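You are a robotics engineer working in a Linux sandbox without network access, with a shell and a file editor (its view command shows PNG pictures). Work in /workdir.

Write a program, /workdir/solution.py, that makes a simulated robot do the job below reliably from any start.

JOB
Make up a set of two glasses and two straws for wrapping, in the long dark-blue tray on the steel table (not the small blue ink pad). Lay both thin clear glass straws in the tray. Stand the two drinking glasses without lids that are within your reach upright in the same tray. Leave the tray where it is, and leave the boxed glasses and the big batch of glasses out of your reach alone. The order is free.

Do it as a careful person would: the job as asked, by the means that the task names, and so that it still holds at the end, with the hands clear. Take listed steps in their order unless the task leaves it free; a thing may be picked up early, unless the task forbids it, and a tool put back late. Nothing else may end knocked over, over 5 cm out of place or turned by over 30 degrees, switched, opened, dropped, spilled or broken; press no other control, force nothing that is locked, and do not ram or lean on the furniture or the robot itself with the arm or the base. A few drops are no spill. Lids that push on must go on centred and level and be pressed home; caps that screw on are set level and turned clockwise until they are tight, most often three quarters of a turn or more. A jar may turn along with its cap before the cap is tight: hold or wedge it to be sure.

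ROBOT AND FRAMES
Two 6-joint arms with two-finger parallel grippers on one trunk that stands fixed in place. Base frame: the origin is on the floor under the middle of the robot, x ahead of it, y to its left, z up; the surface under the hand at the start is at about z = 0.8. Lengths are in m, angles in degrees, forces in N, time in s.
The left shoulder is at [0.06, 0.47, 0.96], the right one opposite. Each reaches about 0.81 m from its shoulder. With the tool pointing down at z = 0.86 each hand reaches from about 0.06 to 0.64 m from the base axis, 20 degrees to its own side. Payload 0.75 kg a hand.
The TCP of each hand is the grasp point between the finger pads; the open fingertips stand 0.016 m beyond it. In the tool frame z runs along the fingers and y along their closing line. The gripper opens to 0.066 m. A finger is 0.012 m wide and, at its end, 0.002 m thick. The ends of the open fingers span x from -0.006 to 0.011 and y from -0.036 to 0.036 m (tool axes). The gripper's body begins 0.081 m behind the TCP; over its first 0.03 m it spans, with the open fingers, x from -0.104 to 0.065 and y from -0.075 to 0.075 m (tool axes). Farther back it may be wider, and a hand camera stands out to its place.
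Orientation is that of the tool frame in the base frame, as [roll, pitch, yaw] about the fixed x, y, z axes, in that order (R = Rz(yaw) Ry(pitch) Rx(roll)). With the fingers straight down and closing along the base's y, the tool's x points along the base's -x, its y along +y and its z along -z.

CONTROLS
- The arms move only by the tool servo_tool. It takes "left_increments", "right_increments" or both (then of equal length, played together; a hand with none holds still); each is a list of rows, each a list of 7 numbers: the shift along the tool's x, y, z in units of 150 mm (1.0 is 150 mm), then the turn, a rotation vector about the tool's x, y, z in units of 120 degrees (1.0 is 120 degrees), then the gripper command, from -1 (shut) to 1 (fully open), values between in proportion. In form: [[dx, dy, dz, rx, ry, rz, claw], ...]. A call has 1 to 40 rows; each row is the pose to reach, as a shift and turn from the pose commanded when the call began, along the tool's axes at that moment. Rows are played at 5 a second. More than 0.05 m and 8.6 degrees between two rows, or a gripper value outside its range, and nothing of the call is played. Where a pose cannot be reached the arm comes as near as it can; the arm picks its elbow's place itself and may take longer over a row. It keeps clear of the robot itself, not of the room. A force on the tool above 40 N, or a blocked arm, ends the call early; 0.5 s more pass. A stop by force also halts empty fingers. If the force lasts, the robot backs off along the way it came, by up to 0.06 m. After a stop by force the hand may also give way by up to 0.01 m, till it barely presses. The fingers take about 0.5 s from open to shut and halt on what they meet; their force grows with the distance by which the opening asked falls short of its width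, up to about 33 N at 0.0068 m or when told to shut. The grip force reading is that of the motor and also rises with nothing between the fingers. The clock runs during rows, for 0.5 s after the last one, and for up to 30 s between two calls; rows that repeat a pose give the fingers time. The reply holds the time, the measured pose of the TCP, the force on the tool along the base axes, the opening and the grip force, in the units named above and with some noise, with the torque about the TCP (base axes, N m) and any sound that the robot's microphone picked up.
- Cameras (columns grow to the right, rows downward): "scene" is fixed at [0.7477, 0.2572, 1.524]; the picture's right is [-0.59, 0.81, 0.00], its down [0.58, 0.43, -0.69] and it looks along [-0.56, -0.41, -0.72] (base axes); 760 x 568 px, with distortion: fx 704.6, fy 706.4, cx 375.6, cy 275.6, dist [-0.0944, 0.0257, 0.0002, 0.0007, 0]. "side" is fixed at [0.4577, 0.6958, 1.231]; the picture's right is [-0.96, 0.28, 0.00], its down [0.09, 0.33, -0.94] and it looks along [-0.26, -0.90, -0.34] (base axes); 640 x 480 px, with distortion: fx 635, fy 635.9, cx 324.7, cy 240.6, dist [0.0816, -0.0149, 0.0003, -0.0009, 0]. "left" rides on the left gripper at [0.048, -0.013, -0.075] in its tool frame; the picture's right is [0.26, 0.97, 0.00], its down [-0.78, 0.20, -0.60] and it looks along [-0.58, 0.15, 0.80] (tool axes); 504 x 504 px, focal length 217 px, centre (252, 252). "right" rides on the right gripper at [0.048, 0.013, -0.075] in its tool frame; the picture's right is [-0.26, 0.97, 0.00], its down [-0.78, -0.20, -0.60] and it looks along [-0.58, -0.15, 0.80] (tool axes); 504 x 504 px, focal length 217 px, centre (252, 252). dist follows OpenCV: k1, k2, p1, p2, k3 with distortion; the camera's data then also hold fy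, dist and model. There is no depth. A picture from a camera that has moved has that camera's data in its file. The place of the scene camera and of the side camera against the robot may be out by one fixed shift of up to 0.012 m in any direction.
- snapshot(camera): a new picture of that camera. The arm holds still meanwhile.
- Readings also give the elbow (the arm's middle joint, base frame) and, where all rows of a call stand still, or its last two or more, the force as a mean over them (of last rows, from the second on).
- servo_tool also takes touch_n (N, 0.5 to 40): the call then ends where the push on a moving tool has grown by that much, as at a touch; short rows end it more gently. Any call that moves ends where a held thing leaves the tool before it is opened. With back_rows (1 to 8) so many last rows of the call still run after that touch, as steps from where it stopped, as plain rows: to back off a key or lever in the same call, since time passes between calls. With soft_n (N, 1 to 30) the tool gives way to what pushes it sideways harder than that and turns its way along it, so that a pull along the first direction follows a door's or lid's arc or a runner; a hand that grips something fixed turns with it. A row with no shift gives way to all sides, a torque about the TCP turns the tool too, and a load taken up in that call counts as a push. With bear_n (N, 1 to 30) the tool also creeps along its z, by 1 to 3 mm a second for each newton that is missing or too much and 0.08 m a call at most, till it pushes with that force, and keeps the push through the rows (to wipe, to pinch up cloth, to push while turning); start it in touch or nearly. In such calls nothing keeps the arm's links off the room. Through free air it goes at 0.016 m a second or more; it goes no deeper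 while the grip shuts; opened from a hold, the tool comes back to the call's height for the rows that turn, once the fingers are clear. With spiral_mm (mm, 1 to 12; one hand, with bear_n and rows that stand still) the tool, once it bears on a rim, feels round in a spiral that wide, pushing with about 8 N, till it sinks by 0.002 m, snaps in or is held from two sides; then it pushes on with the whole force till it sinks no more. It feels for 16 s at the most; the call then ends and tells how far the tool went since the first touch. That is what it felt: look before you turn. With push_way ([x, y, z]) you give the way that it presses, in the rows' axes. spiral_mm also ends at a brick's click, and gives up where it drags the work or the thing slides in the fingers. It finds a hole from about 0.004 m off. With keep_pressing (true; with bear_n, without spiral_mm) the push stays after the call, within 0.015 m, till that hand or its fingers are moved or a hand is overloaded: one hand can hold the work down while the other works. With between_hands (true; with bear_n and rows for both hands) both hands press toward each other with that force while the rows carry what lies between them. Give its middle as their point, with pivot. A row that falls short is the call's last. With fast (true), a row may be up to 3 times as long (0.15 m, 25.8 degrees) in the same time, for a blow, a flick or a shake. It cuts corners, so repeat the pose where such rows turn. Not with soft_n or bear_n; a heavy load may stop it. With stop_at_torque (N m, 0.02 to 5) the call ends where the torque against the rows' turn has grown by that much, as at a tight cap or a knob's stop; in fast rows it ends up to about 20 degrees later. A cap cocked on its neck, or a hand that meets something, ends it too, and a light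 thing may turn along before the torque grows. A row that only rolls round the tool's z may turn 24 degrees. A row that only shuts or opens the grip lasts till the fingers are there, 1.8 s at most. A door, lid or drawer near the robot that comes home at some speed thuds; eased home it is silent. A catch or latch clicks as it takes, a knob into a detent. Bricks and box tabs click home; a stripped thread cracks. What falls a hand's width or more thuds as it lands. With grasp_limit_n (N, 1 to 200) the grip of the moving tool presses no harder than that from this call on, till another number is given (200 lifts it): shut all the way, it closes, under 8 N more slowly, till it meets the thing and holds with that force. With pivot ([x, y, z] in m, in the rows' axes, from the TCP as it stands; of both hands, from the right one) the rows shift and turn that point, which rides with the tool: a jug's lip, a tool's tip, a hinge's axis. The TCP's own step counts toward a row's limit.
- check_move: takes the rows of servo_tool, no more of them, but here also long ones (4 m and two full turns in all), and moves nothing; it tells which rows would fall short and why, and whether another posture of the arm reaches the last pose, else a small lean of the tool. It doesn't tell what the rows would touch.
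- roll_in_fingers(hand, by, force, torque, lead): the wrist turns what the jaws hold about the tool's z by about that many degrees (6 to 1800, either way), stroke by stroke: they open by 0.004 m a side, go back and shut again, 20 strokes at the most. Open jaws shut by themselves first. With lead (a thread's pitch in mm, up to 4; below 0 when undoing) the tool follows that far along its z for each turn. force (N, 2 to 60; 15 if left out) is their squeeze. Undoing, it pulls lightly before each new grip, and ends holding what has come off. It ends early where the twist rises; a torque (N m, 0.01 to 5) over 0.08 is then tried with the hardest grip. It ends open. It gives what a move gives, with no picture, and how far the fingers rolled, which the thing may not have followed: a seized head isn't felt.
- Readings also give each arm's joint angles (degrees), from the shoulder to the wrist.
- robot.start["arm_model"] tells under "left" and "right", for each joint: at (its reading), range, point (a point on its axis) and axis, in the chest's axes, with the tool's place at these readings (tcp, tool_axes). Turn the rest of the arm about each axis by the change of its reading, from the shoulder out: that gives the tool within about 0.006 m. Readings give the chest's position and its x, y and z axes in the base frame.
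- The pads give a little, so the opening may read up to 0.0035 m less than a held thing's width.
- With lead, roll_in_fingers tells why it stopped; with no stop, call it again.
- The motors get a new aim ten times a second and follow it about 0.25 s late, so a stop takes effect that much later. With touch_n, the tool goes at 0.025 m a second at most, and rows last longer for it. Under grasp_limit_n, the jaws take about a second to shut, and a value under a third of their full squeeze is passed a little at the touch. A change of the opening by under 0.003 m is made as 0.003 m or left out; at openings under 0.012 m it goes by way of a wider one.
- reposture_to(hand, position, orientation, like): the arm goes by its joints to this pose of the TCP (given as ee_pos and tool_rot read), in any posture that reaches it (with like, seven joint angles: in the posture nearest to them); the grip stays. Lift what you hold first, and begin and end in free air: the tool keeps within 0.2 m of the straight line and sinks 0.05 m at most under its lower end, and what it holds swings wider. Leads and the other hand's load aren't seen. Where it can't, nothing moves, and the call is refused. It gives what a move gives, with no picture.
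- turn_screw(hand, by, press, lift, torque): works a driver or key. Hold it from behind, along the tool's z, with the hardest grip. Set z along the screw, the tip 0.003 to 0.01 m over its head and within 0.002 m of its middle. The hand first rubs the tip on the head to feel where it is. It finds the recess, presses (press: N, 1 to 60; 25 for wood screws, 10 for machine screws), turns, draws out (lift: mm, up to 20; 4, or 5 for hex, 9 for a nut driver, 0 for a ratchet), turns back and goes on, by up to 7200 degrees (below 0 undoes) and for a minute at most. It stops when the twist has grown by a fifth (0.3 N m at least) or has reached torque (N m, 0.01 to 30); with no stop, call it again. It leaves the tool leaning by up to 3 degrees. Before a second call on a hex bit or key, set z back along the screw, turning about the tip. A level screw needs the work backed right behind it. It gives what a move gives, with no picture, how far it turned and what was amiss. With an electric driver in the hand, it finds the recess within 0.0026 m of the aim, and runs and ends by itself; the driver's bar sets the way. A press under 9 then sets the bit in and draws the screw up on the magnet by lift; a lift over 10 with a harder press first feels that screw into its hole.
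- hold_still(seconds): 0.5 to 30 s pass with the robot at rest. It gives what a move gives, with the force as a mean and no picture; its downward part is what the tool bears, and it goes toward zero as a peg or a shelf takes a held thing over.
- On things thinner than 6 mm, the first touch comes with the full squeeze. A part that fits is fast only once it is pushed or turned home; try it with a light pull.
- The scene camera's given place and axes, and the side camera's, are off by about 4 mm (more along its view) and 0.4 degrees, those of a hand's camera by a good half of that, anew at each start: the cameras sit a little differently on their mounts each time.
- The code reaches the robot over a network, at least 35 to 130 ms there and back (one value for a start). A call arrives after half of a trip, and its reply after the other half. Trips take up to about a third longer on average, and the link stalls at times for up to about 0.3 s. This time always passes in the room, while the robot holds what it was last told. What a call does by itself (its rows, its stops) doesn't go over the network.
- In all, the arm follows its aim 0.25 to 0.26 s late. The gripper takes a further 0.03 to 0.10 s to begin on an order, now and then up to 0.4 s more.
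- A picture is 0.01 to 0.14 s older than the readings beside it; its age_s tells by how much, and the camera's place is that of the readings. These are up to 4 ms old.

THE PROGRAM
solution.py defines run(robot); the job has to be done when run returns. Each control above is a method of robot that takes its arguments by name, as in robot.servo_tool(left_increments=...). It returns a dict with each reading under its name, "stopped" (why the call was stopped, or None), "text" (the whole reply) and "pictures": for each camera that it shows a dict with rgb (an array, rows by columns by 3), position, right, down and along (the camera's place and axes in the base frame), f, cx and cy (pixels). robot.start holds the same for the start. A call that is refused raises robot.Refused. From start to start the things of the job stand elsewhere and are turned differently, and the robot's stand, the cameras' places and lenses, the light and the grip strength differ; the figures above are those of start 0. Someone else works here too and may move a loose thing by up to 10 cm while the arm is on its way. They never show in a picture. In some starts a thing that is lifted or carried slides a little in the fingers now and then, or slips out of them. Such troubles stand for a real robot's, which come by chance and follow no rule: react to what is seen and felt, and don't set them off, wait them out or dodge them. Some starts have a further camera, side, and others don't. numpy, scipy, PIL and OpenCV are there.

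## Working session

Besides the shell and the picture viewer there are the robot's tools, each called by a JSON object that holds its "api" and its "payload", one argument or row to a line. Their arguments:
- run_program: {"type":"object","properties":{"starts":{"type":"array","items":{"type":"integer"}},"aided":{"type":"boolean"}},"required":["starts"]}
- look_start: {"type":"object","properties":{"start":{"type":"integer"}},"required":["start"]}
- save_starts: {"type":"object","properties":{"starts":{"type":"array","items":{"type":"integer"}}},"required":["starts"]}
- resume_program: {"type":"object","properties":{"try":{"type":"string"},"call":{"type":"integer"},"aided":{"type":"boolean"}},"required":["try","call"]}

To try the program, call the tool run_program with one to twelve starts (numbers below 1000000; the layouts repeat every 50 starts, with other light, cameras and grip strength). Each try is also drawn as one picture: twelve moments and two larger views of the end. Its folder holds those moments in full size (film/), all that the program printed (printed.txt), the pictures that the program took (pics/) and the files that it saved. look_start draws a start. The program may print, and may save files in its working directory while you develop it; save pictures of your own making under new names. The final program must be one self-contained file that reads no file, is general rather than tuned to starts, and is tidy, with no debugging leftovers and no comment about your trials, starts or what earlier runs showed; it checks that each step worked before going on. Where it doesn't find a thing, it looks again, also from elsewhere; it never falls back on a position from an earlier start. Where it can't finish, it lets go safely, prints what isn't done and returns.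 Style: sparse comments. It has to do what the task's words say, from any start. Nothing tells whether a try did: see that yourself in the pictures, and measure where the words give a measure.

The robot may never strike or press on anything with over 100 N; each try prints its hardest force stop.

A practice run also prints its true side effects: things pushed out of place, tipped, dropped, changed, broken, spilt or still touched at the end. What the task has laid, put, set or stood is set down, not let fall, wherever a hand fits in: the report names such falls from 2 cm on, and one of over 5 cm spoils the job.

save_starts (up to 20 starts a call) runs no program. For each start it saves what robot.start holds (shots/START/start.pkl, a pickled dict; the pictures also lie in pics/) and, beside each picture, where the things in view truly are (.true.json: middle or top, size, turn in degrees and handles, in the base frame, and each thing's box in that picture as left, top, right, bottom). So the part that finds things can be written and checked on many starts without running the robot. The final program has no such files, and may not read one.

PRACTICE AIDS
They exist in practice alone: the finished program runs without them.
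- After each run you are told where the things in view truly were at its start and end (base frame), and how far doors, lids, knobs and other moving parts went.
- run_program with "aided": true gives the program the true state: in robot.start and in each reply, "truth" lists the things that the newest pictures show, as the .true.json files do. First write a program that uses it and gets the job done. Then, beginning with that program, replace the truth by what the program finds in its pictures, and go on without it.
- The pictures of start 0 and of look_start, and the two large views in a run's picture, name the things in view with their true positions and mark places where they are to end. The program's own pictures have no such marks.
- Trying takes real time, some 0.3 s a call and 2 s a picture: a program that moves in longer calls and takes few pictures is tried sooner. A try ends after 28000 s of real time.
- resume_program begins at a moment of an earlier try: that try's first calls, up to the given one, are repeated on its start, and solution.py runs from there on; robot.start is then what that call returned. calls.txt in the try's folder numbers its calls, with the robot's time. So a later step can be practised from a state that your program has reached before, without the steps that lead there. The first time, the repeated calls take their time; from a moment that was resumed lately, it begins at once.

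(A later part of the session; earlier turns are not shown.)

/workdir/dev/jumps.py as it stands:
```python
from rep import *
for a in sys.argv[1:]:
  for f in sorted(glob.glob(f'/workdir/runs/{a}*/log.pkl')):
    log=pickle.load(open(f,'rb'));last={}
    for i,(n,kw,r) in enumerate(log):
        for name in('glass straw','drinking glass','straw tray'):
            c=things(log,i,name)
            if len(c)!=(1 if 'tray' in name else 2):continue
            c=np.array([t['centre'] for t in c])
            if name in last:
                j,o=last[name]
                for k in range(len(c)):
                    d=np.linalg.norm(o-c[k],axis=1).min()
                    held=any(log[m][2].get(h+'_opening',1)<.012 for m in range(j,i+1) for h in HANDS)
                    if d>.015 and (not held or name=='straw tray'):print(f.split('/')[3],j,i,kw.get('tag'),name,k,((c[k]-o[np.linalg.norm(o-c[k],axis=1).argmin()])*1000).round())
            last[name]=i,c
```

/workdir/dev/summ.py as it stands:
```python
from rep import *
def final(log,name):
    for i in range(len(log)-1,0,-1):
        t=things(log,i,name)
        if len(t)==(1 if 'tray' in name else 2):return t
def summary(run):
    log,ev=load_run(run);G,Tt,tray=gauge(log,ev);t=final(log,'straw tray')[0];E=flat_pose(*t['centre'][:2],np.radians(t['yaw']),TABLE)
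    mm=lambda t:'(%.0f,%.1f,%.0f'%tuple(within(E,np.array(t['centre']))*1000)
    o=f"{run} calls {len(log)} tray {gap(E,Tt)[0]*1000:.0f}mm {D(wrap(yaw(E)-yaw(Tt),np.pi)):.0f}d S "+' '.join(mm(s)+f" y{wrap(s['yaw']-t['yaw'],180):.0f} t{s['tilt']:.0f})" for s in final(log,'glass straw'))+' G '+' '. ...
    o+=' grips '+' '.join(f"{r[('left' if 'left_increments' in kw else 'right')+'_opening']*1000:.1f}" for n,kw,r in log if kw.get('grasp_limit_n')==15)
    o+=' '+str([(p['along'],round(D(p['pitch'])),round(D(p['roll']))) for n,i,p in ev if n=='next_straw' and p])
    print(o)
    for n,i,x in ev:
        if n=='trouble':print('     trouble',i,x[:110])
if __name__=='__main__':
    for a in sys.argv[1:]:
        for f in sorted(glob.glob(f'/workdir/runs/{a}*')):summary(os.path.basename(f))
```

{"api": "run_program", "payload": {
  "starts": [8,10,11,12,13,14,15,16,17,18,19,21],
  "aided": true
}}

```text
start 8: the program ran to its end; ended at 283 s after 161 calls; force stops 0; side effects: none; picture: runs/024_start8/film.png
truly, at the start (base frame, m): glass straw middle [0.242, -0.04, 0.804], turned 88.0 degrees; straw tray top [0.441, 0.016, 0.803], turned -90.0 degrees; glass straw middle [0.31, -0.02, 0.804], turned -90.0 degrees; drinking glass middle [0.302, 0.134, 0.874], turned 176.0 degrees; drinking glass middle [0.243, -0.207, 0.874], turned -42.0 degrees; sponge middle [0.33, -0.33, 0.816]; straw tray middle [0.441, 0.016, 0.811], turned -90.0 degrees; ink pad middle [0.39, 0.28, 0.808], turned -90.0 degrees; spray bottle trigger middle [0.487, -0.385, 1.025], turned to -0.0 degrees (shut 0.0, open 20.0); spray bottle middle [0.5, -0.35, 0.935], turned 70.0 degrees; kitchen scale tare button middle [0.514, 0.255, 0.819], slid to -0.0 (shut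 0.0, open 0.002); rubber stamp middle [0.4, 0.41, 0.837], turned -85.0 degrees; long sample box flap middle [0.712, -0.225, 0.998], turned to 150.1 degrees (shut 0.0, open 190.0); reject tray middle [0.655, -0.195, 0.815], turned -90.0 degrees; kitchen scale middle [0.6, 0.31, 0.809], turned -90.0 degrees
truly, at the end (base frame, m): glass straw middle [0.488, 0.016, 0.808], turned 89.0 degrees; straw tray top [0.44, 0.015, 0.803], turned -91.0 degrees; glass straw middle [0.395, 0.015, 0.808], turned -91.0 degrees; drinking glass middle [0.444, 0.054, 0.878], turned 147.0 degrees; drinking glass middle [0.441, -0.037, 0.878], turned -34.0 degrees; spray bottle trigger middle [0.487, -0.385, 1.025], turned to -0.0 degrees (shut 0.0, open 20.0); sponge middle [0.33, -0.33, 0.816]; rubber stamp middle [0.4, 0.41, 0.837], turned -85.0 degrees; packing slip middle [0.31, 0.55, 0.8], its own corners [[0.277, 0.605, 0.8], [0.27, 0.5, 0.8], [0.343, 0.495, 0.8], [0.351, 0.6, 0.8]], 100% lying open; spray bottle middle [0.5, -0.35, 0.935], turned 70.0 degrees; ink pad middle [0.39, 0.28, 0.808], turned -90.0 degrees; black plastic lid middle [0.598, 0.462, 0.882], turned 54.0 degrees; kitchen scale tare button middle [0.514, 0.255, 0.819], slid to -0.0 (shut 0.0, open 0.002); black plastic lid middle [0.599, 0.462, 0.849], turned -133.0 degrees
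truly, parts that move: spray bottle trigger turns from 0 (shut) to 20 (open) degrees: -0 at the start, -0 to -0 on the way, -0 at the end; kitchen scale tare button slides from 0 (shut) to 2 (open) mm: -0 at the start, -0 to -0 on the way, -0 at the end; long sample box flap turns from 0 (shut) to 190 (open) degrees: 150.1 at the start, 150.1 to 150.1 on the way, 150.1 at the end; desk lamp switch slides from 0 (shut) to 2 (open) mm: -0 at the start, -0 to -0 on the way, -0 at the end

start 10: the program ran to its end; ended at 298 s after 164 calls; force stops 0; side effects: none; picture: runs/024_start10/film.png
truly, at the start (base frame, m): glass straw middle [0.242, -0.044, 0.804], turned -71.0 degrees; straw tray top [0.465, 0.071, 0.803], turned 6.0 degrees; glass straw middle [0.313, -0.045, 0.804], turned 85.0 degrees; drinking glass middle [0.378, 0.219, 0.874], turned 3.0 degrees; drinking glass middle [0.443, -0.162, 0.874], turned -173.0 degrees; straw tray middle [0.465, 0.071, 0.811], turned 6.0 degrees; ink pad middle [0.39, 0.33, 0.808], turned -90.0 degrees; sponge middle [0.33, -0.28, 0.816]; spray bottle trigger middle [0.487, -0.335, 1.025], turned to -0.0 degrees (shut 0.0, open 20.0); kitchen scale tare button middle [0.514, 0.305, 0.819], slid to -0.0 (shut 0.0, open 0.002); spray bottle middle [0.5, -0.3, 0.935], turned 70.0 degrees; rubber stamp middle [0.4, 0.46, 0.837], turned -85.0 degrees; kitchen scale middle [0.6, 0.36, 0.809], turned -90.0 degrees
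truly, at the end (base frame, m): glass straw middle [0.46, 0.119, 0.808], turned -175.0 degrees; straw tray top [0.464, 0.074, 0.803], turned 5.0 degrees; glass straw middle [0.47, 0.029, 0.808], turned 4.0 degrees; drinking glass middle [0.492, 0.077, 0.878], turned -20.0 degrees; drinking glass middle [0.395, 0.069, 0.878], turned -136.0 degrees; spray bottle trigger middle [0.487, -0.335, 1.025], turned to -0.0 degrees (shut 0.0, open 20.0); rubber stamp middle [0.4, 0.46, 0.837], turned -85.0 degrees; sponge middle [0.33, -0.28, 0.816]; ink pad middle [0.39, 0.33, 0.808], turned -90.0 degrees; spray bottle middle [0.5, -0.3, 0.935], turned 70.0 degrees; packing slip middle [0.31, 0.6, 0.8], its own corners [[0.277, 0.655, 0.8], [0.27, 0.55, 0.8], [0.343, 0.545, 0.8], [0.351, 0.65, 0.8]], 100% lying open; kitchen scale tare button middle [0.514, 0.305, 0.819], slid to -0.0 (shut 0.0, open 0.002); black plastic lid middle [0.599, 0.512, 0.849], turned -133.0 degrees
truly, parts that move: spray bottle trigger turns from 0 (shut) to 20 (open) degrees: -0 at the start, -0 to -0 on the way, -0 at the end; kitchen scale tare button slides from 0 (shut) to 2 (open) mm: -0 at the start, -0 to -0 on the way, -0 at the end; long sample box flap turns from 0 (shut) to 190 (open) degrees: 150.1 at the start, 150.1 to 150.1 on the way, 150.1 at the end; short sample box flap turns from 0 (shut) to 190 (open) degrees: 112 at the start, 112 to 112 on the way, 112 at the end

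start 11: the program ran to its end; ended at 286 s after 160 calls; force stops 0; side effects: none; picture: runs/024_start11/film.png
truly, at the start (base frame, m): glass straw middle [0.265, 0.106, 0.804], turned 92.0 degrees; straw tray top [0.449, 0.042, 0.803], turned -76.0 degrees; glass straw middle [0.31, 0.08, 0.804], turned -90.0 degrees; drinking glass middle [0.342, 0.272, 0.874], turned 171.0 degrees; drinking glass middle [0.242, -0.127, 0.874], turned 168.0 degrees; sponge middle [0.33, -0.23, 0.816]; spray bottle trigger middle [0.487, -0.285, 1.025], turned to -0.0 degrees (shut 0.0, open 20.0); ink pad middle [0.39, 0.38, 0.808], turned -90.0 degrees; spray bottle middle [0.5, -0.25, 0.935], turned 70.0 degrees; straw tray middle [0.449, 0.042, 0.811], turned -76.0 degrees; kitchen scale tare button middle [0.514, 0.355, 0.819], slid to -0.0 (shut 0.0, open 0.002); rubber stamp middle [0.4, 0.51, 0.837], turned -85.0 degrees; kitchen scale middle [0.6, 0.41, 0.809], turned -90.0 degrees; long sample box flap middle [0.712, -0.125, 0.998], turned to 150.1 degrees (shut 0.0, open 190.0)
truly, at the end (base frame, m): glass straw middle [0.493, 0.053, 0.808], turned 101.0 degrees; straw tray top [0.451, 0.041, 0.803], turned -76.0 degrees; glass straw middle [0.407, 0.03, 0.808], turned -75.0 degrees; drinking glass middle [0.44, 0.082, 0.878], turned 159.0 degrees; drinking glass middle [0.467, -0.013, 0.878], turned 176.0 degrees; spray bottle trigger middle [0.487, -0.285, 1.025], turned to -0.0 degrees (shut 0.0, open 20.0); ink pad middle [0.39, 0.38, 0.808], turned -90.0 degrees; rubber stamp middle [0.4, 0.51, 0.837], turned -85.0 degrees; sponge middle [0.33, -0.23, 0.816]; spray bottle middle [0.5, -0.25, 0.935], turned 70.0 degrees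; packing slip middle [0.31, 0.65, 0.8], its own corners [[0.277, 0.705, 0.8], [0.27, 0.6, 0.8], [0.343, 0.595, 0.8], [0.351, 0.7, 0.8]], 100% lying open; kitchen scale tare button middle [0.514, 0.355, 0.819], slid to -0.0 (shut 0.0, open 0.002); black plastic lid middle [0.599, 0.562, 0.882], turned 54.0 degrees
truly, parts that move: spray bottle trigger turns from 0 (shut) to 20 (open) degrees: -0 at the start, -0 to -0 on the way, -0 at the end; kitchen scale tare button slides from 0 (shut) to 2 (open) mm: -0 at the start, -0 to -0 on the way, -0 at the end; long sample box flap turns from 0 (shut) to 190 (open) degrees: 150.1 at the start, 150.1 to 150.1 on the way, 150.1 at the end

start 12: the program ran to its end; ended at 723 s after 370 calls; force stops 0; side effects: straw tray was pushed out of place; picture: runs/024_start12/film.png
truly, at the start (base frame, m): glass straw middle [0.234, -0.127, 0.804], turned -100.0 degrees; straw tray top [0.46, -0.02, 0.803], turned 85.0 degrees; glass straw middle [0.309, -0.008, 0.804], turned -89.0 degrees; drinking glass middle [0.253, 0.156, 0.874], turned 159.0 degrees; drinking glass middle [0.32, -0.195, 0.874], turned 33.0 degrees; spray bottle trigger middle [0.487, -0.385, 1.025], turned to -0.0 degrees (shut 0.0, open 20.0); spray bottle middle [0.5, -0.35, 0.935], turned 70.0 degrees; sponge middle [0.33, -0.33, 0.816]; straw tray middle [0.46, -0.02, 0.811], turned 85.0 degrees; long sample box flap middle [0.712, -0.225, 0.998], turned to 150.1 degrees (shut 0.0, open 190.0); reject tray middle [0.655, -0.195, 0.815], turned -90.0 degrees; ink pad middle [0.39, 0.28, 0.808], turned -90.0 degrees; kitchen scale tare button middle [0.514, 0.255, 0.819], slid to -0.0 (shut 0.0, open 0.002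); rubber stamp middle [0.4, 0.41, 0.837], turned -85.0 degrees
truly, at the end (base frame, m): glass straw middle [0.33, 0.052, 0.82], turned -38.0 degrees; straw tray top [0.372, 0.011, 0.803], turned 106.0 degrees; glass straw middle [0.422, 0.02, 0.808], turned -74.0 degrees; drinking glass middle [0.256, 0.156, 0.874], turned 158.0 degrees; drinking glass middle [0.32, -0.195, 0.874], turned 33.0 degrees; spray bottle trigger middle [0.487, -0.385, 1.025], turned to -0.0 degrees (shut 0.0, open 20.0); rubber stamp middle [0.4, 0.41, 0.837], turned -85.0 degrees; sponge middle [0.33, -0.33, 0.816]; packing slip middle [0.31, 0.55, 0.8], its own corners [[0.277, 0.605, 0.8], [0.27, 0.5, 0.8], [0.343, 0.495, 0.8], [0.351, 0.6, 0.8]], 100% lying open; spray bottle middle [0.5, -0.35, 0.935], turned 70.0 degrees; ink pad middle [0.39, 0.28, 0.808], turned -90.0 degrees; black plastic lid middle [0.598, 0.462, 0.882], turned 54.0 degrees; kitchen scale tare button middle [0.514, 0.255, 0.819], slid to -0.0 (shut 0.0, open 0.002); black plastic lid middle [0.599, 0.462, 0.849], turned -133.0 degrees; black plastic lid middle [0.599, 0.539, 0.849], turned -122.0 degrees
truly, parts that move: spray bottle trigger turns from 0 (shut) to 20 (open) degrees: -0 at the start, -0 to -0 on the way, -0 at the end; long sample box flap turns from 0 (shut) to 190 (open) degrees: 150.1 at the start, 150.1 to 150.1 on the way, 150.1 at the end; kitchen scale tare button slides from 0 (shut) to 2 (open) mm: -0 at the start, -0 to -0 on the way, -0 at the end; desk lamp switch slides from 0 (shut) to 2 (open) mm: -0 at the start, -0 to -0 on the way, -0 at the end; short sample box flap turns from 0 (shut) to 190 (open) degrees: 112 at the start, 112 to 112 on the way, 112 at the end
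Looking afresh: a straw does not lie in the tray as it should.
Looking afresh: the tray is not where it was.
Looking afresh: a straw does not lie in the tray as it should.
Looking afresh: the tray is not where it was.
Looking afresh: the glass does not get down.
Not done: 1 straws and 2 glasses are not in the tray.

start 13: the program ran to its end; ended at 479 s after 261 calls; force stops 0; side effects: none; picture: runs/024_start13/film.png
truly, at the start (base frame, m): glass straw middle [0.242, 0.03, 0.804], turned -118.0 degrees; straw tray top [0.475, 0.115, 0.803], turned -92.0 degrees; glass straw middle [0.31, 0.03, 0.804], turned -90.0 degrees; drinking glass middle [0.242, 0.224, 0.874], turned -43.0 degrees; drinking glass middle [0.242, -0.17, 0.874], turned -67.0 degrees; ink pad middle [0.39, 0.33, 0.808], turned -90.0 degrees; kitchen scale tare button middle [0.514, 0.305, 0.819], slid to -0.0 (shut 0.0, open 0.002); rubber stamp middle [0.4, 0.46, 0.837], turned -85.0 degrees; spray bottle trigger middle [0.487, -0.335, 1.025], turned to -0.0 degrees (shut 0.0, open 20.0); sponge middle [0.33, -0.28, 0.816]; straw tray middle [0.475, 0.115, 0.811], turned -92.0 degrees; spray bottle middle [0.5, -0.3, 0.935], turned 70.0 degrees; kitchen scale middle [0.6, 0.36, 0.809], turned -90.0 degrees; long sample box flap middle [0.712, -0.175, 0.998], turned to 150.1 degrees (shut 0.0, open 190.0); reject tray middle [0.655, -0.145, 0.815], turned -90.0 degrees; black plastic lid middle [0.598, 0.512, 0.882], turned 54.0 degrees
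truly, at the end (base frame, m): glass straw middle [0.443, 0.109, 0.808], turned 95.0 degrees; straw tray top [0.489, 0.11, 0.803], turned -85.0 degrees; glass straw middle [0.532, 0.117, 0.808], turned -86.0 degrees; drinking glass middle [0.484, 0.165, 0.878], turned -26.0 degrees; drinking glass middle [0.493, 0.069, 0.878], turned -46.0 degrees; spray bottle trigger middle [0.487, -0.335, 1.025], turned to -0.0 degrees (shut 0.0, open 20.0); rubber stamp middle [0.4, 0.46, 0.837], turned -85.0 degrees; sponge middle [0.33, -0.28, 0.816]; ink pad middle [0.39, 0.33, 0.808], turned -90.0 degrees; spray bottle middle [0.5, -0.3, 0.935], turned 70.0 degrees; packing slip middle [0.31, 0.6, 0.8], its own corners [[0.277, 0.655, 0.8], [0.27, 0.55, 0.8], [0.343, 0.545, 0.8], [0.351, 0.65, 0.8]], 100% lying open; black plastic lid middle [0.598, 0.512, 0.882], turned 54.0 degrees; black plastic lid middle [0.599, 0.512, 0.849], turned -133.0 degrees
truly, parts that move: kitchen scale tare button slides from 0 (shut) to 2 (open) mm: -0 at the start, -0 to -0 on the way, -0 at the end; spray bottle trigger turns from 0 (shut) to 20 (open) degrees: -0 at the start, -0 to -0 on the way, -0 at the end; long sample box flap turns from 0 (shut) to 190 (open) degrees: 150.1 at the start, 150.1 to 150.1 on the way, 150.1 at the end; desk lamp switch slides from 0 (shut) to 2 (open) mm: -0 at the start, -0 to -0 on the way, -0 at the end; short sample box flap turns from 0 (shut) to 190 (open) degrees: 112 at the start, 112 to 112 on the way, 112 at the end
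Looking afresh: the straw is not where it was.
Looking afresh: a straw does not lie in the tray as it should.

start 14: the program ran to its end; ended at 278 s after 159 calls; force stops 0; side effects: none; picture: runs/024_start14/film.png
truly, at the start (base frame, m): glass straw middle [0.256, 0.053, 0.804], turned -88.0 degrees; straw tray top [0.482, 0.027, 0.803], turned 89.0 degrees; glass straw middle [0.31, 0.03, 0.804], turned -90.0 degrees; drinking glass middle [0.255, 0.228, 0.874], turned -179.0 degrees; drinking glass middle [0.286, -0.144, 0.874], turned -170.0 degrees; sponge middle [0.33, -0.28, 0.816]; spray bottle trigger middle [0.487, -0.334, 1.025], turned to -0.0 degrees (shut 0.0, open 20.0); straw tray middle [0.482, 0.027, 0.811], turned 89.0 degrees; ink pad middle [0.39, 0.33, 0.808], turned -90.0 degrees; spray bottle middle [0.5, -0.3, 0.935], turned 70.0 degrees; kitchen scale tare button middle [0.514, 0.305, 0.819], slid to -0.0 (shut 0.0, open 0.002); rubber stamp middle [0.4, 0.46, 0.837], turned -85.0 degrees; long sample box flap middle [0.712, -0.175, 0.998], turned to 150.1 degrees (shut 0.0, open 190.0)
truly, at the end (base frame, m): glass straw middle [0.529, 0.025, 0.808], turned -92.0 degrees; straw tray top [0.483, 0.026, 0.803], turned 90.0 degrees; glass straw middle [0.438, 0.028, 0.808], turned -91.0 degrees; drinking glass middle [0.483, 0.065, 0.878], turned 171.0 degrees; drinking glass middle [0.482, -0.029, 0.878], turned -165.0 degrees; spray bottle trigger middle [0.487, -0.334, 1.025], turned to -0.0 degrees (shut 0.0, open 20.0); rubber stamp middle [0.4, 0.46, 0.837], turned -85.0 degrees; sponge middle [0.33, -0.28, 0.816]; ink pad middle [0.39, 0.33, 0.808], turned -90.0 degrees; spray bottle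 middle [0.5, -0.3, 0.935], turned 70.0 degrees; packing slip middle [0.31, 0.6, 0.8], its own corners [[0.277, 0.655, 0.8], [0.269, 0.55, 0.8], [0.343, 0.545, 0.8], [0.351, 0.65, 0.8]], 100% lying open; kitchen scale tare button middle [0.514, 0.305, 0.819], slid to -0.0 (shut 0.0, open 0.002); black plastic lid middle [0.598, 0.512, 0.882], turned 54.0 degrees; black plastic lid middle [0.599, 0.512, 0.849], turned -133.0 degrees
truly, parts that move: spray bottle trigger turns from 0 (shut) to 20 (open) degrees: -0 at the start, -0 to -0 on the way, -0 at the end; kitchen scale tare button slides from 0 (shut) to 2 (open) mm: -0 at the start, -0 to -0 on the way, -0 at the end; long sample box flap turns from 0 (shut) to 190 (open) degrees: 150.1 at the start, 150.1 to 150.1 on the way, 150.1 at the end; short sample box flap turns from 0 (shut) to 190 (open) degrees: 112 at the start, 112 to 112 on the way, 112 at the end

start 15: the program ran to its end; ended at 452 s after 247 calls; force stops 0; side effects: none; picture: runs/024_start15/film.png
truly, at the start (base frame, m): glass straw middle [0.381, 0.048, 0.804], turned -90.0 degrees; straw tray top [0.504, 0.066, 0.803], turned -97.0 degrees; glass straw middle [0.283, 0.073, 0.804], turned 102.0 degrees; drinking glass middle [0.336, 0.248, 0.874], turned 18.0 degrees; drinking glass middle [0.313, -0.132, 0.874], turned 91.0 degrees; sponge middle [0.38, -0.23, 0.816]; spray bottle trigger middle [0.537, -0.284, 1.025], turned to -0.0 degrees (shut 0.0, open 20.0); spray bottle middle [0.55, -0.25, 0.935], turned 70.0 degrees; straw tray middle [0.504, 0.066, 0.811], turned -97.0 degrees; ink pad middle [0.44, 0.38, 0.808], turned -90.0 degrees; reject tray middle [0.705, -0.095, 0.815],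 turned -90.0 degrees; kitchen scale tare button middle [0.564, 0.355, 0.819], slid to -0.0 (shut 0.0, open 0.002); long sample box flap middle [0.762, -0.125, 0.998], turned to 150.1 degrees (shut 0.0, open 190.0); rubber stamp middle [0.45, 0.51, 0.837], turned -85.0 degrees
truly, at the end (base frame, m): glass straw middle [0.46, 0.07, 0.808], turned -96.0 degrees; straw tray top [0.505, 0.065, 0.803], turned -97.0 degrees; glass straw middle [0.551, 0.06, 0.808], turned 84.0 degrees; drinking glass middle [0.511, 0.118, 0.878], turned 0.0 degrees; drinking glass middle [0.499, 0.0, 0.878], turned 101.0 degrees; spray bottle trigger middle [0.537, -0.284, 1.025], turned to -0.0 degrees (shut 0.0, open 20.0); ink pad middle [0.44, 0.38, 0.808], turned -90.0 degrees; rubber stamp middle [0.45, 0.51, 0.837], turned -85.0 degrees; sponge middle [0.38, -0.23, 0.816]; packing slip middle [0.36, 0.65, 0.8], its own corners [[0.327, 0.705, 0.8], [0.319, 0.6, 0.8], [0.393, 0.595, 0.8], [0.401, 0.7, 0.8]], 100% lying open; spray bottle middle [0.55, -0.25, 0.935], turned 70.0 degrees
truly, parts that move: spray bottle trigger turns from 0 (shut) to 20 (open) degrees: -0 at the start, -0 to -0 on the way, -0 at the end; kitchen scale tare button slides from 0 (shut) to 2 (open) mm: -0 at the start, -0 to -0 on the way, -0 at the end; long sample box flap turns from 0 (shut) to 190 (open) degrees: 150.1 at the start, 150.1 to 150.1 on the way, 150.1 at the end; short sample box flap turns from 0 (shut) to 190 (open) degrees: 112 at the start, 112 to 112 on the way, 112 at the end
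Looking afresh: the tray is not where it was.
Looking afresh: a straw does not lie in the tray as it should.

start 16: the program ran to its end; ended at 415 s after 212 calls; force stops 0; side effects: none; picture: runs/024_start16/film.png
truly, at the start (base frame, m): glass straw middle [0.246, 0.054, 0.804], turned -107.0 degrees; straw tray top [0.454, -0.049, 0.803], turned 106.0 degrees; glass straw middle [0.31, 0.03, 0.804], turned -90.0 degrees; drinking glass middle [0.384, 0.17, 0.874], turned 40.0 degrees; drinking glass middle [0.247, -0.123, 0.874], turned 172.0 degrees; spray bottle trigger middle [0.487, -0.335, 1.025], turned to -0.0 degrees (shut 0.0, open 20.0); straw tray middle [0.454, -0.049, 0.811], turned 106.0 degrees; sponge middle [0.33, -0.28, 0.816]; spray bottle middle [0.5, -0.3, 0.935], turned 70.0 degrees; ink pad middle [0.39, 0.33, 0.808], turned -90.0 degrees; kitchen scale tare button middle [0.514, 0.305, 0.819], slid to -0.0 (shut 0.0, open 0.002); long sample box flap middle [0.712, -0.175, 0.998], turned to 150.1 degrees (shut 0.0, open 190.0); rubber stamp middle [0.4, 0.46, 0.837], turned -85.0 degrees; reject tray middle [0.655, -0.145, 0.815], turned -90.0 degrees; kitchen scale middle [0.6, 0.36, 0.809], turned -90.0 degrees
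truly, at the end (base frame, m): glass straw middle [0.41, -0.057, 0.808], turned -73.0 degrees; straw tray top [0.454, -0.048, 0.803], turned 106.0 degrees; glass straw middle [0.498, -0.034, 0.808], turned -75.0 degrees; drinking glass middle [0.443, 0.002, 0.878], turned 12.0 degrees; drinking glass middle [0.465, -0.094, 0.878], turned -173.0 degrees; spray bottle trigger middle [0.487, -0.335, 1.025], turned to -0.0 degrees (shut 0.0, open 20.0); rubber stamp middle [0.4, 0.46, 0.837], turned -85.0 degrees; sponge middle [0.33, -0.28, 0.816]; ink pad middle [0.39, 0.33, 0.808], turned -90.0 degrees; spray bottle middle [0.5, -0.3, 0.935], turned 70.0 degrees
truly, parts that move: spray bottle trigger turns from 0 (shut) to 20 (open) degrees: -0 at the start, -0 to -0 on the way, -0 at the end; kitchen scale tare button slides from 0 (shut) to 2 (open) mm: -0 at the start, -0 to -0 on the way, -0 at the end; long sample box flap turns from 0 (shut) to 190 (open) degrees: 150.1 at the start, 150.1 to 150.1 on the way, 150.1 at the end; short sample box flap turns from 0 (shut) to 190 (open) degrees: 112 at the start, 112 to 112 on the way, 112 at the end
Looking afresh: the right arm was stopped: stopped in row 2 (right hand): the held thing left the tool; the commanded pose is now the measured one.

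start 17: the program ran to its end; ended at 314 s after 180 calls; force stops 0; side effects: none; picture: runs/024_start17/film.png
truly, at the start (base frame, m): glass straw middle [0.311, 0.04, 0.804], turned 89.0 degrees; straw tray top [0.497, 0.091, 0.803], turned -180.0 degrees; glass straw middle [0.36, 0.03, 0.804], turned -90.0 degrees; drinking glass middle [0.492, 0.221, 0.874], turned 99.0 degrees; drinking glass middle [0.427, -0.151, 0.874], turned -72.0 degrees; straw tray middle [0.497, 0.091, 0.811], turned -180.0 degrees; ink pad middle [0.44, 0.33, 0.808], turned -90.0 degrees; kitchen scale tare button middle [0.564, 0.305, 0.819], slid to -0.0 (shut 0.0, open 0.002); rubber stamp middle [0.45, 0.46, 0.837], turned -85.0 degrees; sponge middle [0.38, -0.28, 0.816]; spray bottle trigger middle [0.537, -0.335, 1.025], turned to -0.0 degrees (shut 0.0, open 20.0); kitchen scale middle [0.65, 0.36, 0.809], turned -90.0 degrees; spray bottle middle [0.55, -0.3, 0.935], turned 70.0 degrees; black plastic lid middle [0.648, 0.512, 0.882], turned 54.0 degrees
truly, at the end (base frame, m): glass straw middle [0.497, 0.144, 0.808], turned -179.0 degrees; glass straw middle [0.497, 0.046, 0.808], turned -179.0 degrees; drinking glass middle [0.442, 0.09, 0.878], turned 67.0 degrees; drinking glass middle [0.529, 0.095, 0.878], turned -8.0 degrees; spray bottle trigger middle [0.537, -0.335, 1.025], turned to -0.0 degrees (shut 0.0, open 20.0); sponge middle [0.38, -0.28, 0.816]; ink pad middle [0.44, 0.33, 0.808], turned -90.0 degrees; spray bottle middle [0.55, -0.3, 0.935], turned 70.0 degrees; kitchen scale tare button middle [0.564, 0.305, 0.819], slid to -0.0 (shut 0.0, open 0.002)
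truly, parts that move: kitchen scale tare button slides from 0 (shut) to 2 (open) mm: -0 at the start, -0 to -0 on the way, -0 at the end; spray bottle trigger turns from 0 (shut) to 20 (open) degrees: -0 at the start, -0 to -0 on the way, -0 at the end; long sample box flap turns from 0 (shut) to 190 (open) degrees: 150.1 at the start, 150.1 to 150.1 on the way, 150.1 at the end; short sample box flap turns from 0 (shut) to 190 (open) degrees: 112 at the start, 112 to 112 on the way, 112 at the end

start 18: the program ran to its end; ended at 283 s after 154 calls; force stops 0; side effects: none; picture: runs/024_start18/film.png
truly, at the start (base frame, m): glass straw middle [0.237, 0.113, 0.804], turned 109.0 degrees; straw tray top [0.42, 0.03, 0.803], turned -90.0 degrees; glass straw middle [0.316, -0.058, 0.804], turned -74.0 degrees; drinking glass middle [0.385, 0.211, 0.874], turned -77.0 degrees; drinking glass middle [0.407, -0.161, 0.874], turned 4.0 degrees; sponge middle [0.33, -0.28, 0.816]; spray bottle middle [0.5, -0.3, 0.935], turned 70.0 degrees; straw tray middle [0.42, 0.03, 0.811], turned -90.0 degrees; ink pad middle [0.39, 0.33, 0.808], turned -90.0 degrees; kitchen scale tare button middle [0.514, 0.305, 0.819], slid to -0.0 (shut 0.0, open 0.002); long sample box flap middle [0.712, -0.175, 0.998], turned to 150.1 degrees (shut 0.0, open 190.0); rubber stamp middle [0.4, 0.46, 0.837], turned -85.0 degrees; reject tray middle [0.655, -0.145, 0.815], turned -90.0 degrees; kitchen scale middle [0.6, 0.36, 0.809], turned -90.0 degrees
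truly, at the end (base frame, m): glass straw middle [0.463, 0.031, 0.808], turned 93.0 degrees; straw tray top [0.42, 0.029, 0.803], turned -90.0 degrees; glass straw middle [0.378, 0.03, 0.808], turned -90.0 degrees; drinking glass middle [0.419, 0.071, 0.878], turned -111.0 degrees; drinking glass middle [0.421, -0.024, 0.878], turned 35.0 degrees; spray bottle trigger middle [0.487, -0.334, 1.025], turned to -0.0 degrees (shut 0.0, open 20.0); rubber stamp middle [0.4, 0.46, 0.837], turned -85.0 degrees; sponge middle [0.33, -0.28, 0.816]; ink pad middle [0.39, 0.33, 0.808], turned -90.0 degrees; spray bottle middle [0.5, -0.3, 0.935], turned 70.0 degrees; packing slip middle [0.31, 0.6, 0.8], its own corners [[0.277, 0.655, 0.8], [0.269, 0.55, 0.8], [0.343, 0.545, 0.8], [0.351, 0.65, 0.8]], 100% lying open; kitchen scale tare button middle [0.514, 0.305, 0.819], slid to -0.0 (shut 0.0, open 0.002); black plastic lid middle [0.598, 0.512, 0.882], turned 54.0 degrees; black plastic lid middle [0.599, 0.512, 0.849], turned -133.0 degrees
truly, parts that move: kitchen scale tare button slides from 0 (shut) to 2 (open) mm: -0 at the start, -0 to -0 on the way, -0 at the end; long sample box flap turns from 0 (shut) to 190 (open) degrees: 150.1 at the start, 150.1 to 150.1 on the way, 150.1 at the end; spray bottle trigger turns from 0 (shut) to 20 (open) degrees: -0 at the start, -0 to -0 on the way, -0 at the end; short sample box flap turns from 0 (shut) to 190 (open) degrees: 112 at the start, 112 to 112 on the way, 112 at the end

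start 19: the program ran to its end; ended at 276 s after 155 calls; force stops 0; side effects: none; picture: runs/024_start19/film.png
truly, at the start (base frame, m): glass straw middle [0.243, 0.103, 0.804], turned 84.0 degrees; straw tray top [0.459, 0.127, 0.803], turned -10.0 degrees; glass straw middle [0.31, 0.08, 0.804], turned -90.0 degrees; drinking glass middle [0.34, 0.269, 0.874], turned -86.0 degrees; drinking glass middle [0.232, -0.063, 0.874], turned -8.0 degrees; sponge middle [0.33, -0.23, 0.816]; spray bottle middle [0.5, -0.25, 0.935], turned 70.0 degrees; spray bottle trigger middle [0.487, -0.284, 1.025], turned to -0.0 degrees (shut 0.0, open 20.0); straw tray middle [0.459, 0.127, 0.811], turned -10.0 degrees; ink pad middle [0.39, 0.38, 0.808], turned -90.0 degrees; rubber stamp middle [0.4, 0.51, 0.837], turned -85.0 degrees; kitchen scale tare button middle [0.514, 0.355, 0.819], slid to -0.0 (shut 0.0, open 0.002); reject tray middle [0.655, -0.095, 0.815], turned -90.0 degrees; long sample box flap middle [0.712, -0.125, 0.998], turned to 150.1 degrees (shut 0.0, open 190.0); kitchen scale middle [0.6, 0.41, 0.809], turned -90.0 degrees; black plastic lid middle [0.598, 0.562, 0.882], turned 54.0 degrees
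truly, at the end (base frame, m): glass straw middle [0.451, 0.08, 0.808], turned 170.0 degrees; straw tray top [0.459, 0.126, 0.803], turned -10.0 degrees; glass straw middle [0.468, 0.171, 0.808], turned -11.0 degrees; drinking glass middle [0.407, 0.134, 0.878], turned -95.0 degrees; drinking glass middle [0.501, 0.116, 0.878], turned 8.0 degrees; spray bottle trigger middle [0.487, -0.284, 1.025], turned to -0.0 degrees (shut 0.0, open 20.0); ink pad middle [0.39, 0.38, 0.808], turned -90.0 degrees; rubber stamp middle [0.4, 0.51, 0.837], turned -85.0 degrees; sponge middle [0.33, -0.23, 0.816]; spray bottle middle [0.5, -0.25, 0.935], turned 70.0 degrees; packing slip middle [0.31, 0.65, 0.8], its own corners [[0.277, 0.705, 0.8], [0.269, 0.6, 0.8], [0.343, 0.595, 0.8], [0.351, 0.7, 0.8]], 100% lying open; kitchen scale tare button middle [0.514, 0.355, 0.819], slid to -0.0 (shut 0.0, open 0.002); black plastic lid middle [0.598, 0.562, 0.882], turned 54.0 degrees
truly, parts that move: spray bottle trigger turns from 0 (shut) to 20 (open) degrees: -0 at the start, -0 to -0 on the way, -0 at the end; kitchen scale tare button slides from 0 (shut) to 2 (open) mm: -0 at the start, -0 to -0 on the way, -0 at the end; long sample box flap turns from 0 (shut) to 190 (open) degrees: 150.1 at the start, 150.1 to 150.1 on the way, 150.1 at the end; desk lamp switch slides from 0 (shut) to 2 (open) mm: -0 at the start, -0 to -0 on the way, -0 at the end; short sample box flap turns from 0 (shut) to 190 (open) degrees: 112 at the start, 112 to 112 on the way, 112 at the end

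start 21: the program ran to its end; ended at 280 s after 165 calls; force stops 0; side effects: none; picture: runs/024_start21/film.png
truly, at the start (base frame, m): glass straw middle [0.288, -0.029, 0.804], turned 89.0 degrees; straw tray top [0.453, -0.032, 0.803], turned -87.0 degrees; glass straw middle [0.346, -0.011, 0.804], turned -78.0 degrees; drinking glass middle [0.321, 0.16, 0.874], turned -156.0 degrees; drinking glass middle [0.325, -0.228, 0.874], turned -170.0 degrees; straw tray middle [0.453, -0.032, 0.811], turned -87.0 degrees; ink pad middle [0.44, 0.28, 0.808], turned -90.0 degrees; sponge middle [0.38, -0.33, 0.816]; spray bottle middle [0.55, -0.35, 0.935], turned 70.0 degrees; kitchen scale tare button middle [0.564, 0.255, 0.819], slid to -0.0 (shut 0.0, open 0.002); rubber stamp middle [0.45, 0.41, 0.837], turned -85.0 degrees
truly, at the end (base frame, m): glass straw middle [0.497, -0.03, 0.808], turned 93.0 degrees; straw tray top [0.452, -0.032, 0.803], turned -87.0 degrees; glass straw middle [0.408, -0.033, 0.808], turned -88.0 degrees; drinking glass middle [0.45, 0.022, 0.878], turned -173.0 degrees; drinking glass middle [0.455, -0.072, 0.878], turned -147.0 degrees; spray bottle trigger middle [0.537, -0.385, 1.025], turned to -0.0 degrees (shut 0.0, open 20.0); sponge middle [0.38, -0.33, 0.816]; packing slip middle [0.36, 0.55, 0.8], its own corners [[0.327, 0.605, 0.8], [0.32, 0.5, 0.8], [0.393, 0.495, 0.8], [0.401, 0.6, 0.8]], 100% lying open; rubber stamp middle [0.45, 0.41, 0.837], turned -85.0 degrees; ink pad middle [0.44, 0.28, 0.808], turned -90.0 degrees; spray bottle middle [0.55, -0.35, 0.935], turned 70.0 degrees
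truly, parts that move: kitchen scale tare button slides from 0 (shut) to 2 (open) mm: -0 at the start, -0 to -0 on the way, -0 at the end; spray bottle trigger turns from 0 (shut) to 20 (open) degrees: -0 at the start, -0 to -0 on the way, -0 at the end; long sample box flap turns from 0 (shut) to 190 (open) degrees: 150.1 at the start, 150.1 to 150.1 on the way, 150.1 at the end; short sample box flap turns from 0 (shut) to 190 (open) degrees: 112 at the start, 112 to 112 on the way, 112 at the end
```

```bash
cd /workdir/dev; python summ.py 024 | cut -c1-260; python jumps.py 024; python rep.py 024_start12 40 86 | cut -c1-170 | grep -v fit_glass
```

```text
024_start10 calls 165 tray 3mm -1d S (-0,45.2,8 y0 t4) (2,-45.4,8 y-1 t0) G (28,0.5,78 t0) (-69,1.0,78 t0) grips 6.8 6.8 [(-0.05, 10, 12), (-0.05, 0, -22)]
024_start11 calls 161 tray 2mm 0d S (-1,43.7,8 y-3 t30) (0,-45.4,8 y1 t29) G (-42,-0.8,78 t0) (56,2.5,78 t0) grips 6.8 6.7 [(-0.05, 10, 0), (-0.05, 0, 0)]
024_start12 calls 371 tray 93mm 21d S (51,29.1,20 y36 t158) (-5,-50.5,8 y0 t101) G (171,71.5,74 t0) (-184,106.8,74 t0) grips 6.8 6.8 9.9 9.9 10.2 10.2 [(-0.03, 10, 0), (-0.05, 30, -12), (-0.05, 10, 0), (-0.05, 20, 0), (-0.03, 10, 0), (-0.03, 10, 0)]
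     trouble 77 a straw does not lie in the tray as it should
     trouble 126 the tray is not where it was
     trouble 190 a straw does not lie in the tray as it should
     trouble 239 the tray is not where it was
     trouble 328 the glass does not get down
024_start13 calls 262 tray 15mm 7d S (-3,-45.9,8 y0 t150) (-3,43.4,8 y-1 t30) G (-55,-0.2,78 t0) (41,0.4,78 t0) grips 6.7 6.7 [(-0.05, 10, 0), (-0.05, 10, -12), (-0.05, 10, 22)]
     trouble 66 the straw is not where it was
     trouble 125 a straw does not lie in the tray as it should
024_start14 calls 160 tray 1mm 1d S (-1,-46.0,8 y-2 t0) (2,45.0,8 y-1 t31) G (39,0.0,78 t0) (-55,1.0,78 t0) grips 6.9 6.6 [(-0.03, 20, 0), (-0.03, 10, -12)]
024_start15 calls 248 tray 1mm 0d S (1,-45.3,8 y1 t28) (-1,46.3,8 y1 t32) G (-53,-0.5,78 t0) (65,2.0,78 t0) grips 6.9 6.6 6.9 [(-0.03, 20, 0), (-0.03, 10, 0), (0, 20, 0)]
     trouble 73 the tray is not where it was
     trouble 134 a straw does not lie in the tray as it should
024_start16 calls 213 tray 1mm 0d S (3,44.8,8 y1 t0) (1,-46.2,8 y-1 t1) G (51,-3.2,78 t0) (-47,2.1,78 t0) grips 6.7 6.7 [(0, 10, -12), (-0.03, 10, 12)]
     trouble 94 the right arm was stopped: stopped in row 2 (right hand): the held thing left the tool; the commanded pose is 
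024_start17 calls 181 tray 1mm 1d S (-1,-52.0,8 y0 t87) (1,46.0,8 y0 t0) G (55,1.0,78 t0) (-32,-2.4,78 t0) grips 7.0 6.8 [(-0.05, 0, -12), (-0.05, 20, 0)]
024_start18 calls 155 tray 1mm 0d S (-2,43.0,8 y3 t31) (-1,-42.0,8 y0 t32) G (-42,-1.0,78 t0) (53,1.0,78 t0) grips 6.6 6.6 [(-0.03, 10, 0), (-0.05, 10, 0)]
024_start19 calls 156 tray 1mm 0d S (0,-46.7,8 y0 t2) (1,45.9,8 y-1 t1) G (-53,-1.2,78 t0) (43,-2.6,78 t0) grips 6.7 6.7 [(-0.03, 0, 12), (-0.03, 0, -12)]
024_start21 calls 166 tray 1mm 0d S (0,45.0,8 y0 t30) (-1,-44.0,8 y-1 t30) G (-54,0.8,78 t0) (40,0.9,78 t0) grips 7.0 6.6 [(-0.05, 10, 0), (-0.05, 10, 0)]
024_start8 calls 162 tray 1mm -1d S (-2,48.0,8 y0 t33) (1,-45.0,8 y0 t0) G (-39,3.3,78 t0) (52,1.9,78 t0) grips 6.7 6.9 [(-0.03, 20, 22), (-0.05, 0, -12)]
024_start12 59 60 approach glass straw 0 [ 5. 57.  0.]
024_start12 61 62 pick_straw glass straw 0 [ 2. 24.  0.]
024_start12 122 123 pick_straw straw tray 0 [ 2. -1. 26.]
024_start12 123 124 lay_straw straw tray 0 [ 29. -44.   2.]
024_start12 127 128 let_go straw tray 0 [-30.  46.   4.]
024_start12 128 129 let_go straw tray 0 [ -1.   0. -33.]
024_start12 177 178 pick_straw straw tray 0 [ 3. -4. 30.]
024_start12 178 179 lay_straw straw tray 0 [ 30. -53.  -3.]
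024_start12 181 182 lay_straw straw tray 0 [-29.   8. -12.]
024_start12 235 236 pick_straw straw tray 0 [-2. -3. 28.]
024_start12 236 237 lay_straw straw tray 0 [ 31. -53.   2.]
024_start12 240 241 let_go straw tray 0 [-32.  53.   2.]
024_start12 241 242 let_go straw tray 0 [  0.   2. -33.]
024_start12 289 290 pick_straw straw tray 0 [-3.  2. 29.]
024_start12 290 291 lay_straw straw tray 0 [ 35. -57.  -3.]
024_start12 293 294 lay_straw straw tray 0 [-30.  20. -11.]
024_start12 329 330 let_go straw tray 0 [-112.  114.    0.]
024_start13 40 41 approach glass straw 0 [10. 79.  0.]
024_start13 113 114 lay_straw straw tray 0 [16. -5.  0.]
== 024_start12
40 fit 18 learn=False share 0.25 d[  5 -13]
40 fit 18 learn=True share 0.90 d[0 0]
40 find_glasses 0.52 [-185  123] 0.47 [159 219]
40 straws_in_tray 0.01 [-58 -50] 0.00 [ -8 -52]
40 straws_at 0.56 [-130  216] 0.52 [-27 148]
40 survey s[-120  215]z4 s[ -8 149]z4 g[-185  123]t0 g[159 219]t0 laid 0 standing 0
40 next_straw cost=1.277 arm=right straw=[ -8 149] along=-0.03 pitch=10 roll=0 aperture=0.032 lane=-1 facing=1
41     approach r n19 tip [-36 149  37] op 38.1 F4 
42 refit_straw confirm_straw str 0.45 share 0.77 err [-3 -2 -0.7] guess err [7 1 0.4]
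43     pick_straw r n2 tip [-36 150  36] op 31.9 F6 
44     pick_straw r n6 tip [-35 149  10] op 31.9 F8 
45     pick_straw r n6 tip [-36 148  -1] op 32.5 F14 
46     pick_straw r n6 tip [-36 148  -1] op 6.8 F10 s(-1,151,4 y7)
47     pick_straw r n6 tip [-37 150  31] op 6.8 F10 s(-2,153,33 y7 t2)
48     lay_straw r n12 tip [-31 -13  38] op 6.8 F28 s(4,-14,42 y0 t7)
50 tray_from [ 0 -1] 0.1
50 refit_straw held_along str 0.21 share 0.56 err [-1 2 -1.0] guess err [7 1 -0.5]
51     lay_straw r n9 tip [-37 -45  32] op 6.8 F24 s(-2,-45,35 y-1 t22)
52     lay_straw r n5 tip [-38 -46  15] op 6.8 F8 s(-3,-46,19 y-1 t22)
53     lay_straw r n5 tip [-39 -47   4] op 6.8 F8 s(-4,-48,9 y-1 t21)
54     lay_straw r n4 tip [-38 -47   5] op 12.1 F9 s(-4,-47,8 y0 t30)
55     lay_straw r n6 tip [-36 -49  15] op 13.9 F11 s(-3,-48,8 y0 t31)
56     lay_straw r n10 tip [-31 -12  58] op 13.9 F28 s(-3,-48,8 y0 t32)
58 straws_in_tray 0.22 [ -2 -50] 0.00 [  6 -51]
58 next_straw cost=2.19 arm=left straw=[-120  215] along=-0.05 pitch=30 roll=-12 aperture=0.032 lane=1 facing=-1
59     approach r n18 tip [-424  183  283] op 13.9 F13 
60     approach l n22 tip [-73 214  39] op 38.1 F7 s(-69,216,4 y-5 t14)
61   pic left s(-66,216,4 y-5 t18)
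61 refit_straw confirm_straw str 0.43 share 0.67 err [24 2 0.7] guess err [54 6 0.0]
62     pick_straw l n2 tip [-72 213  38] op 31.9 F7 s(-42,216,4 y-5 t31)
63     pick_straw l n6 tip [-71 214  10] op 31.9 F6 
64     pick_straw l n5 tip [-72 213   6] op 31.0 F15 
65     pick_straw l n6 tip [-73 211   3] op 6.8 F9 s(-43,210,4 y-3 t2)
66     pick_straw l n6 tip [-70 213  35] op 6.5 F9 s(-41,212,35 y-4 t2)
67     lay_straw l n26 tip [51 12 41] op 6.5 F22 s(82,14,41 y1 t1)
69 tray_from [0 0] 0.2
69 refit_straw held_along str 0.18 share 0.80 err [-48 -3 -0.8] guess err [4 63 -0.4]
70     lay_straw l n9 tip [15 45 35] op 6.5 F27 s(46,47,36 y1 t16)
71     lay_straw l n5 tip [15 45 18] op 6.8 F8 s(46,46,21 y0 t17)
72     lay_straw l n5 tip [14 44 14] op 6.8 F25 s(44,45,18 y0 t18) s(-5,-50,8 y0 t32) t(-1,-2,11 y1)
73     lay_straw l n4 tip [14 44  8] op 13.6 F12 s(44,45,18 y0 t31) s(-5,-50,8 y1 t31)
74     lay_straw l n5 tip [17 47 17] op 13.9 F23 s(44,47,18 y0 t31) s(-4,-48,8 y1 t28)
75     lay_straw l n10 tip [49 13 59] op 13.9 F25 s(-4,-48,8 y1 t27)
77 straws_in_tray 0.37 [27 48] 0.23 [ -2 -48]
77 trouble a straw does not lie in the tray as it should
```

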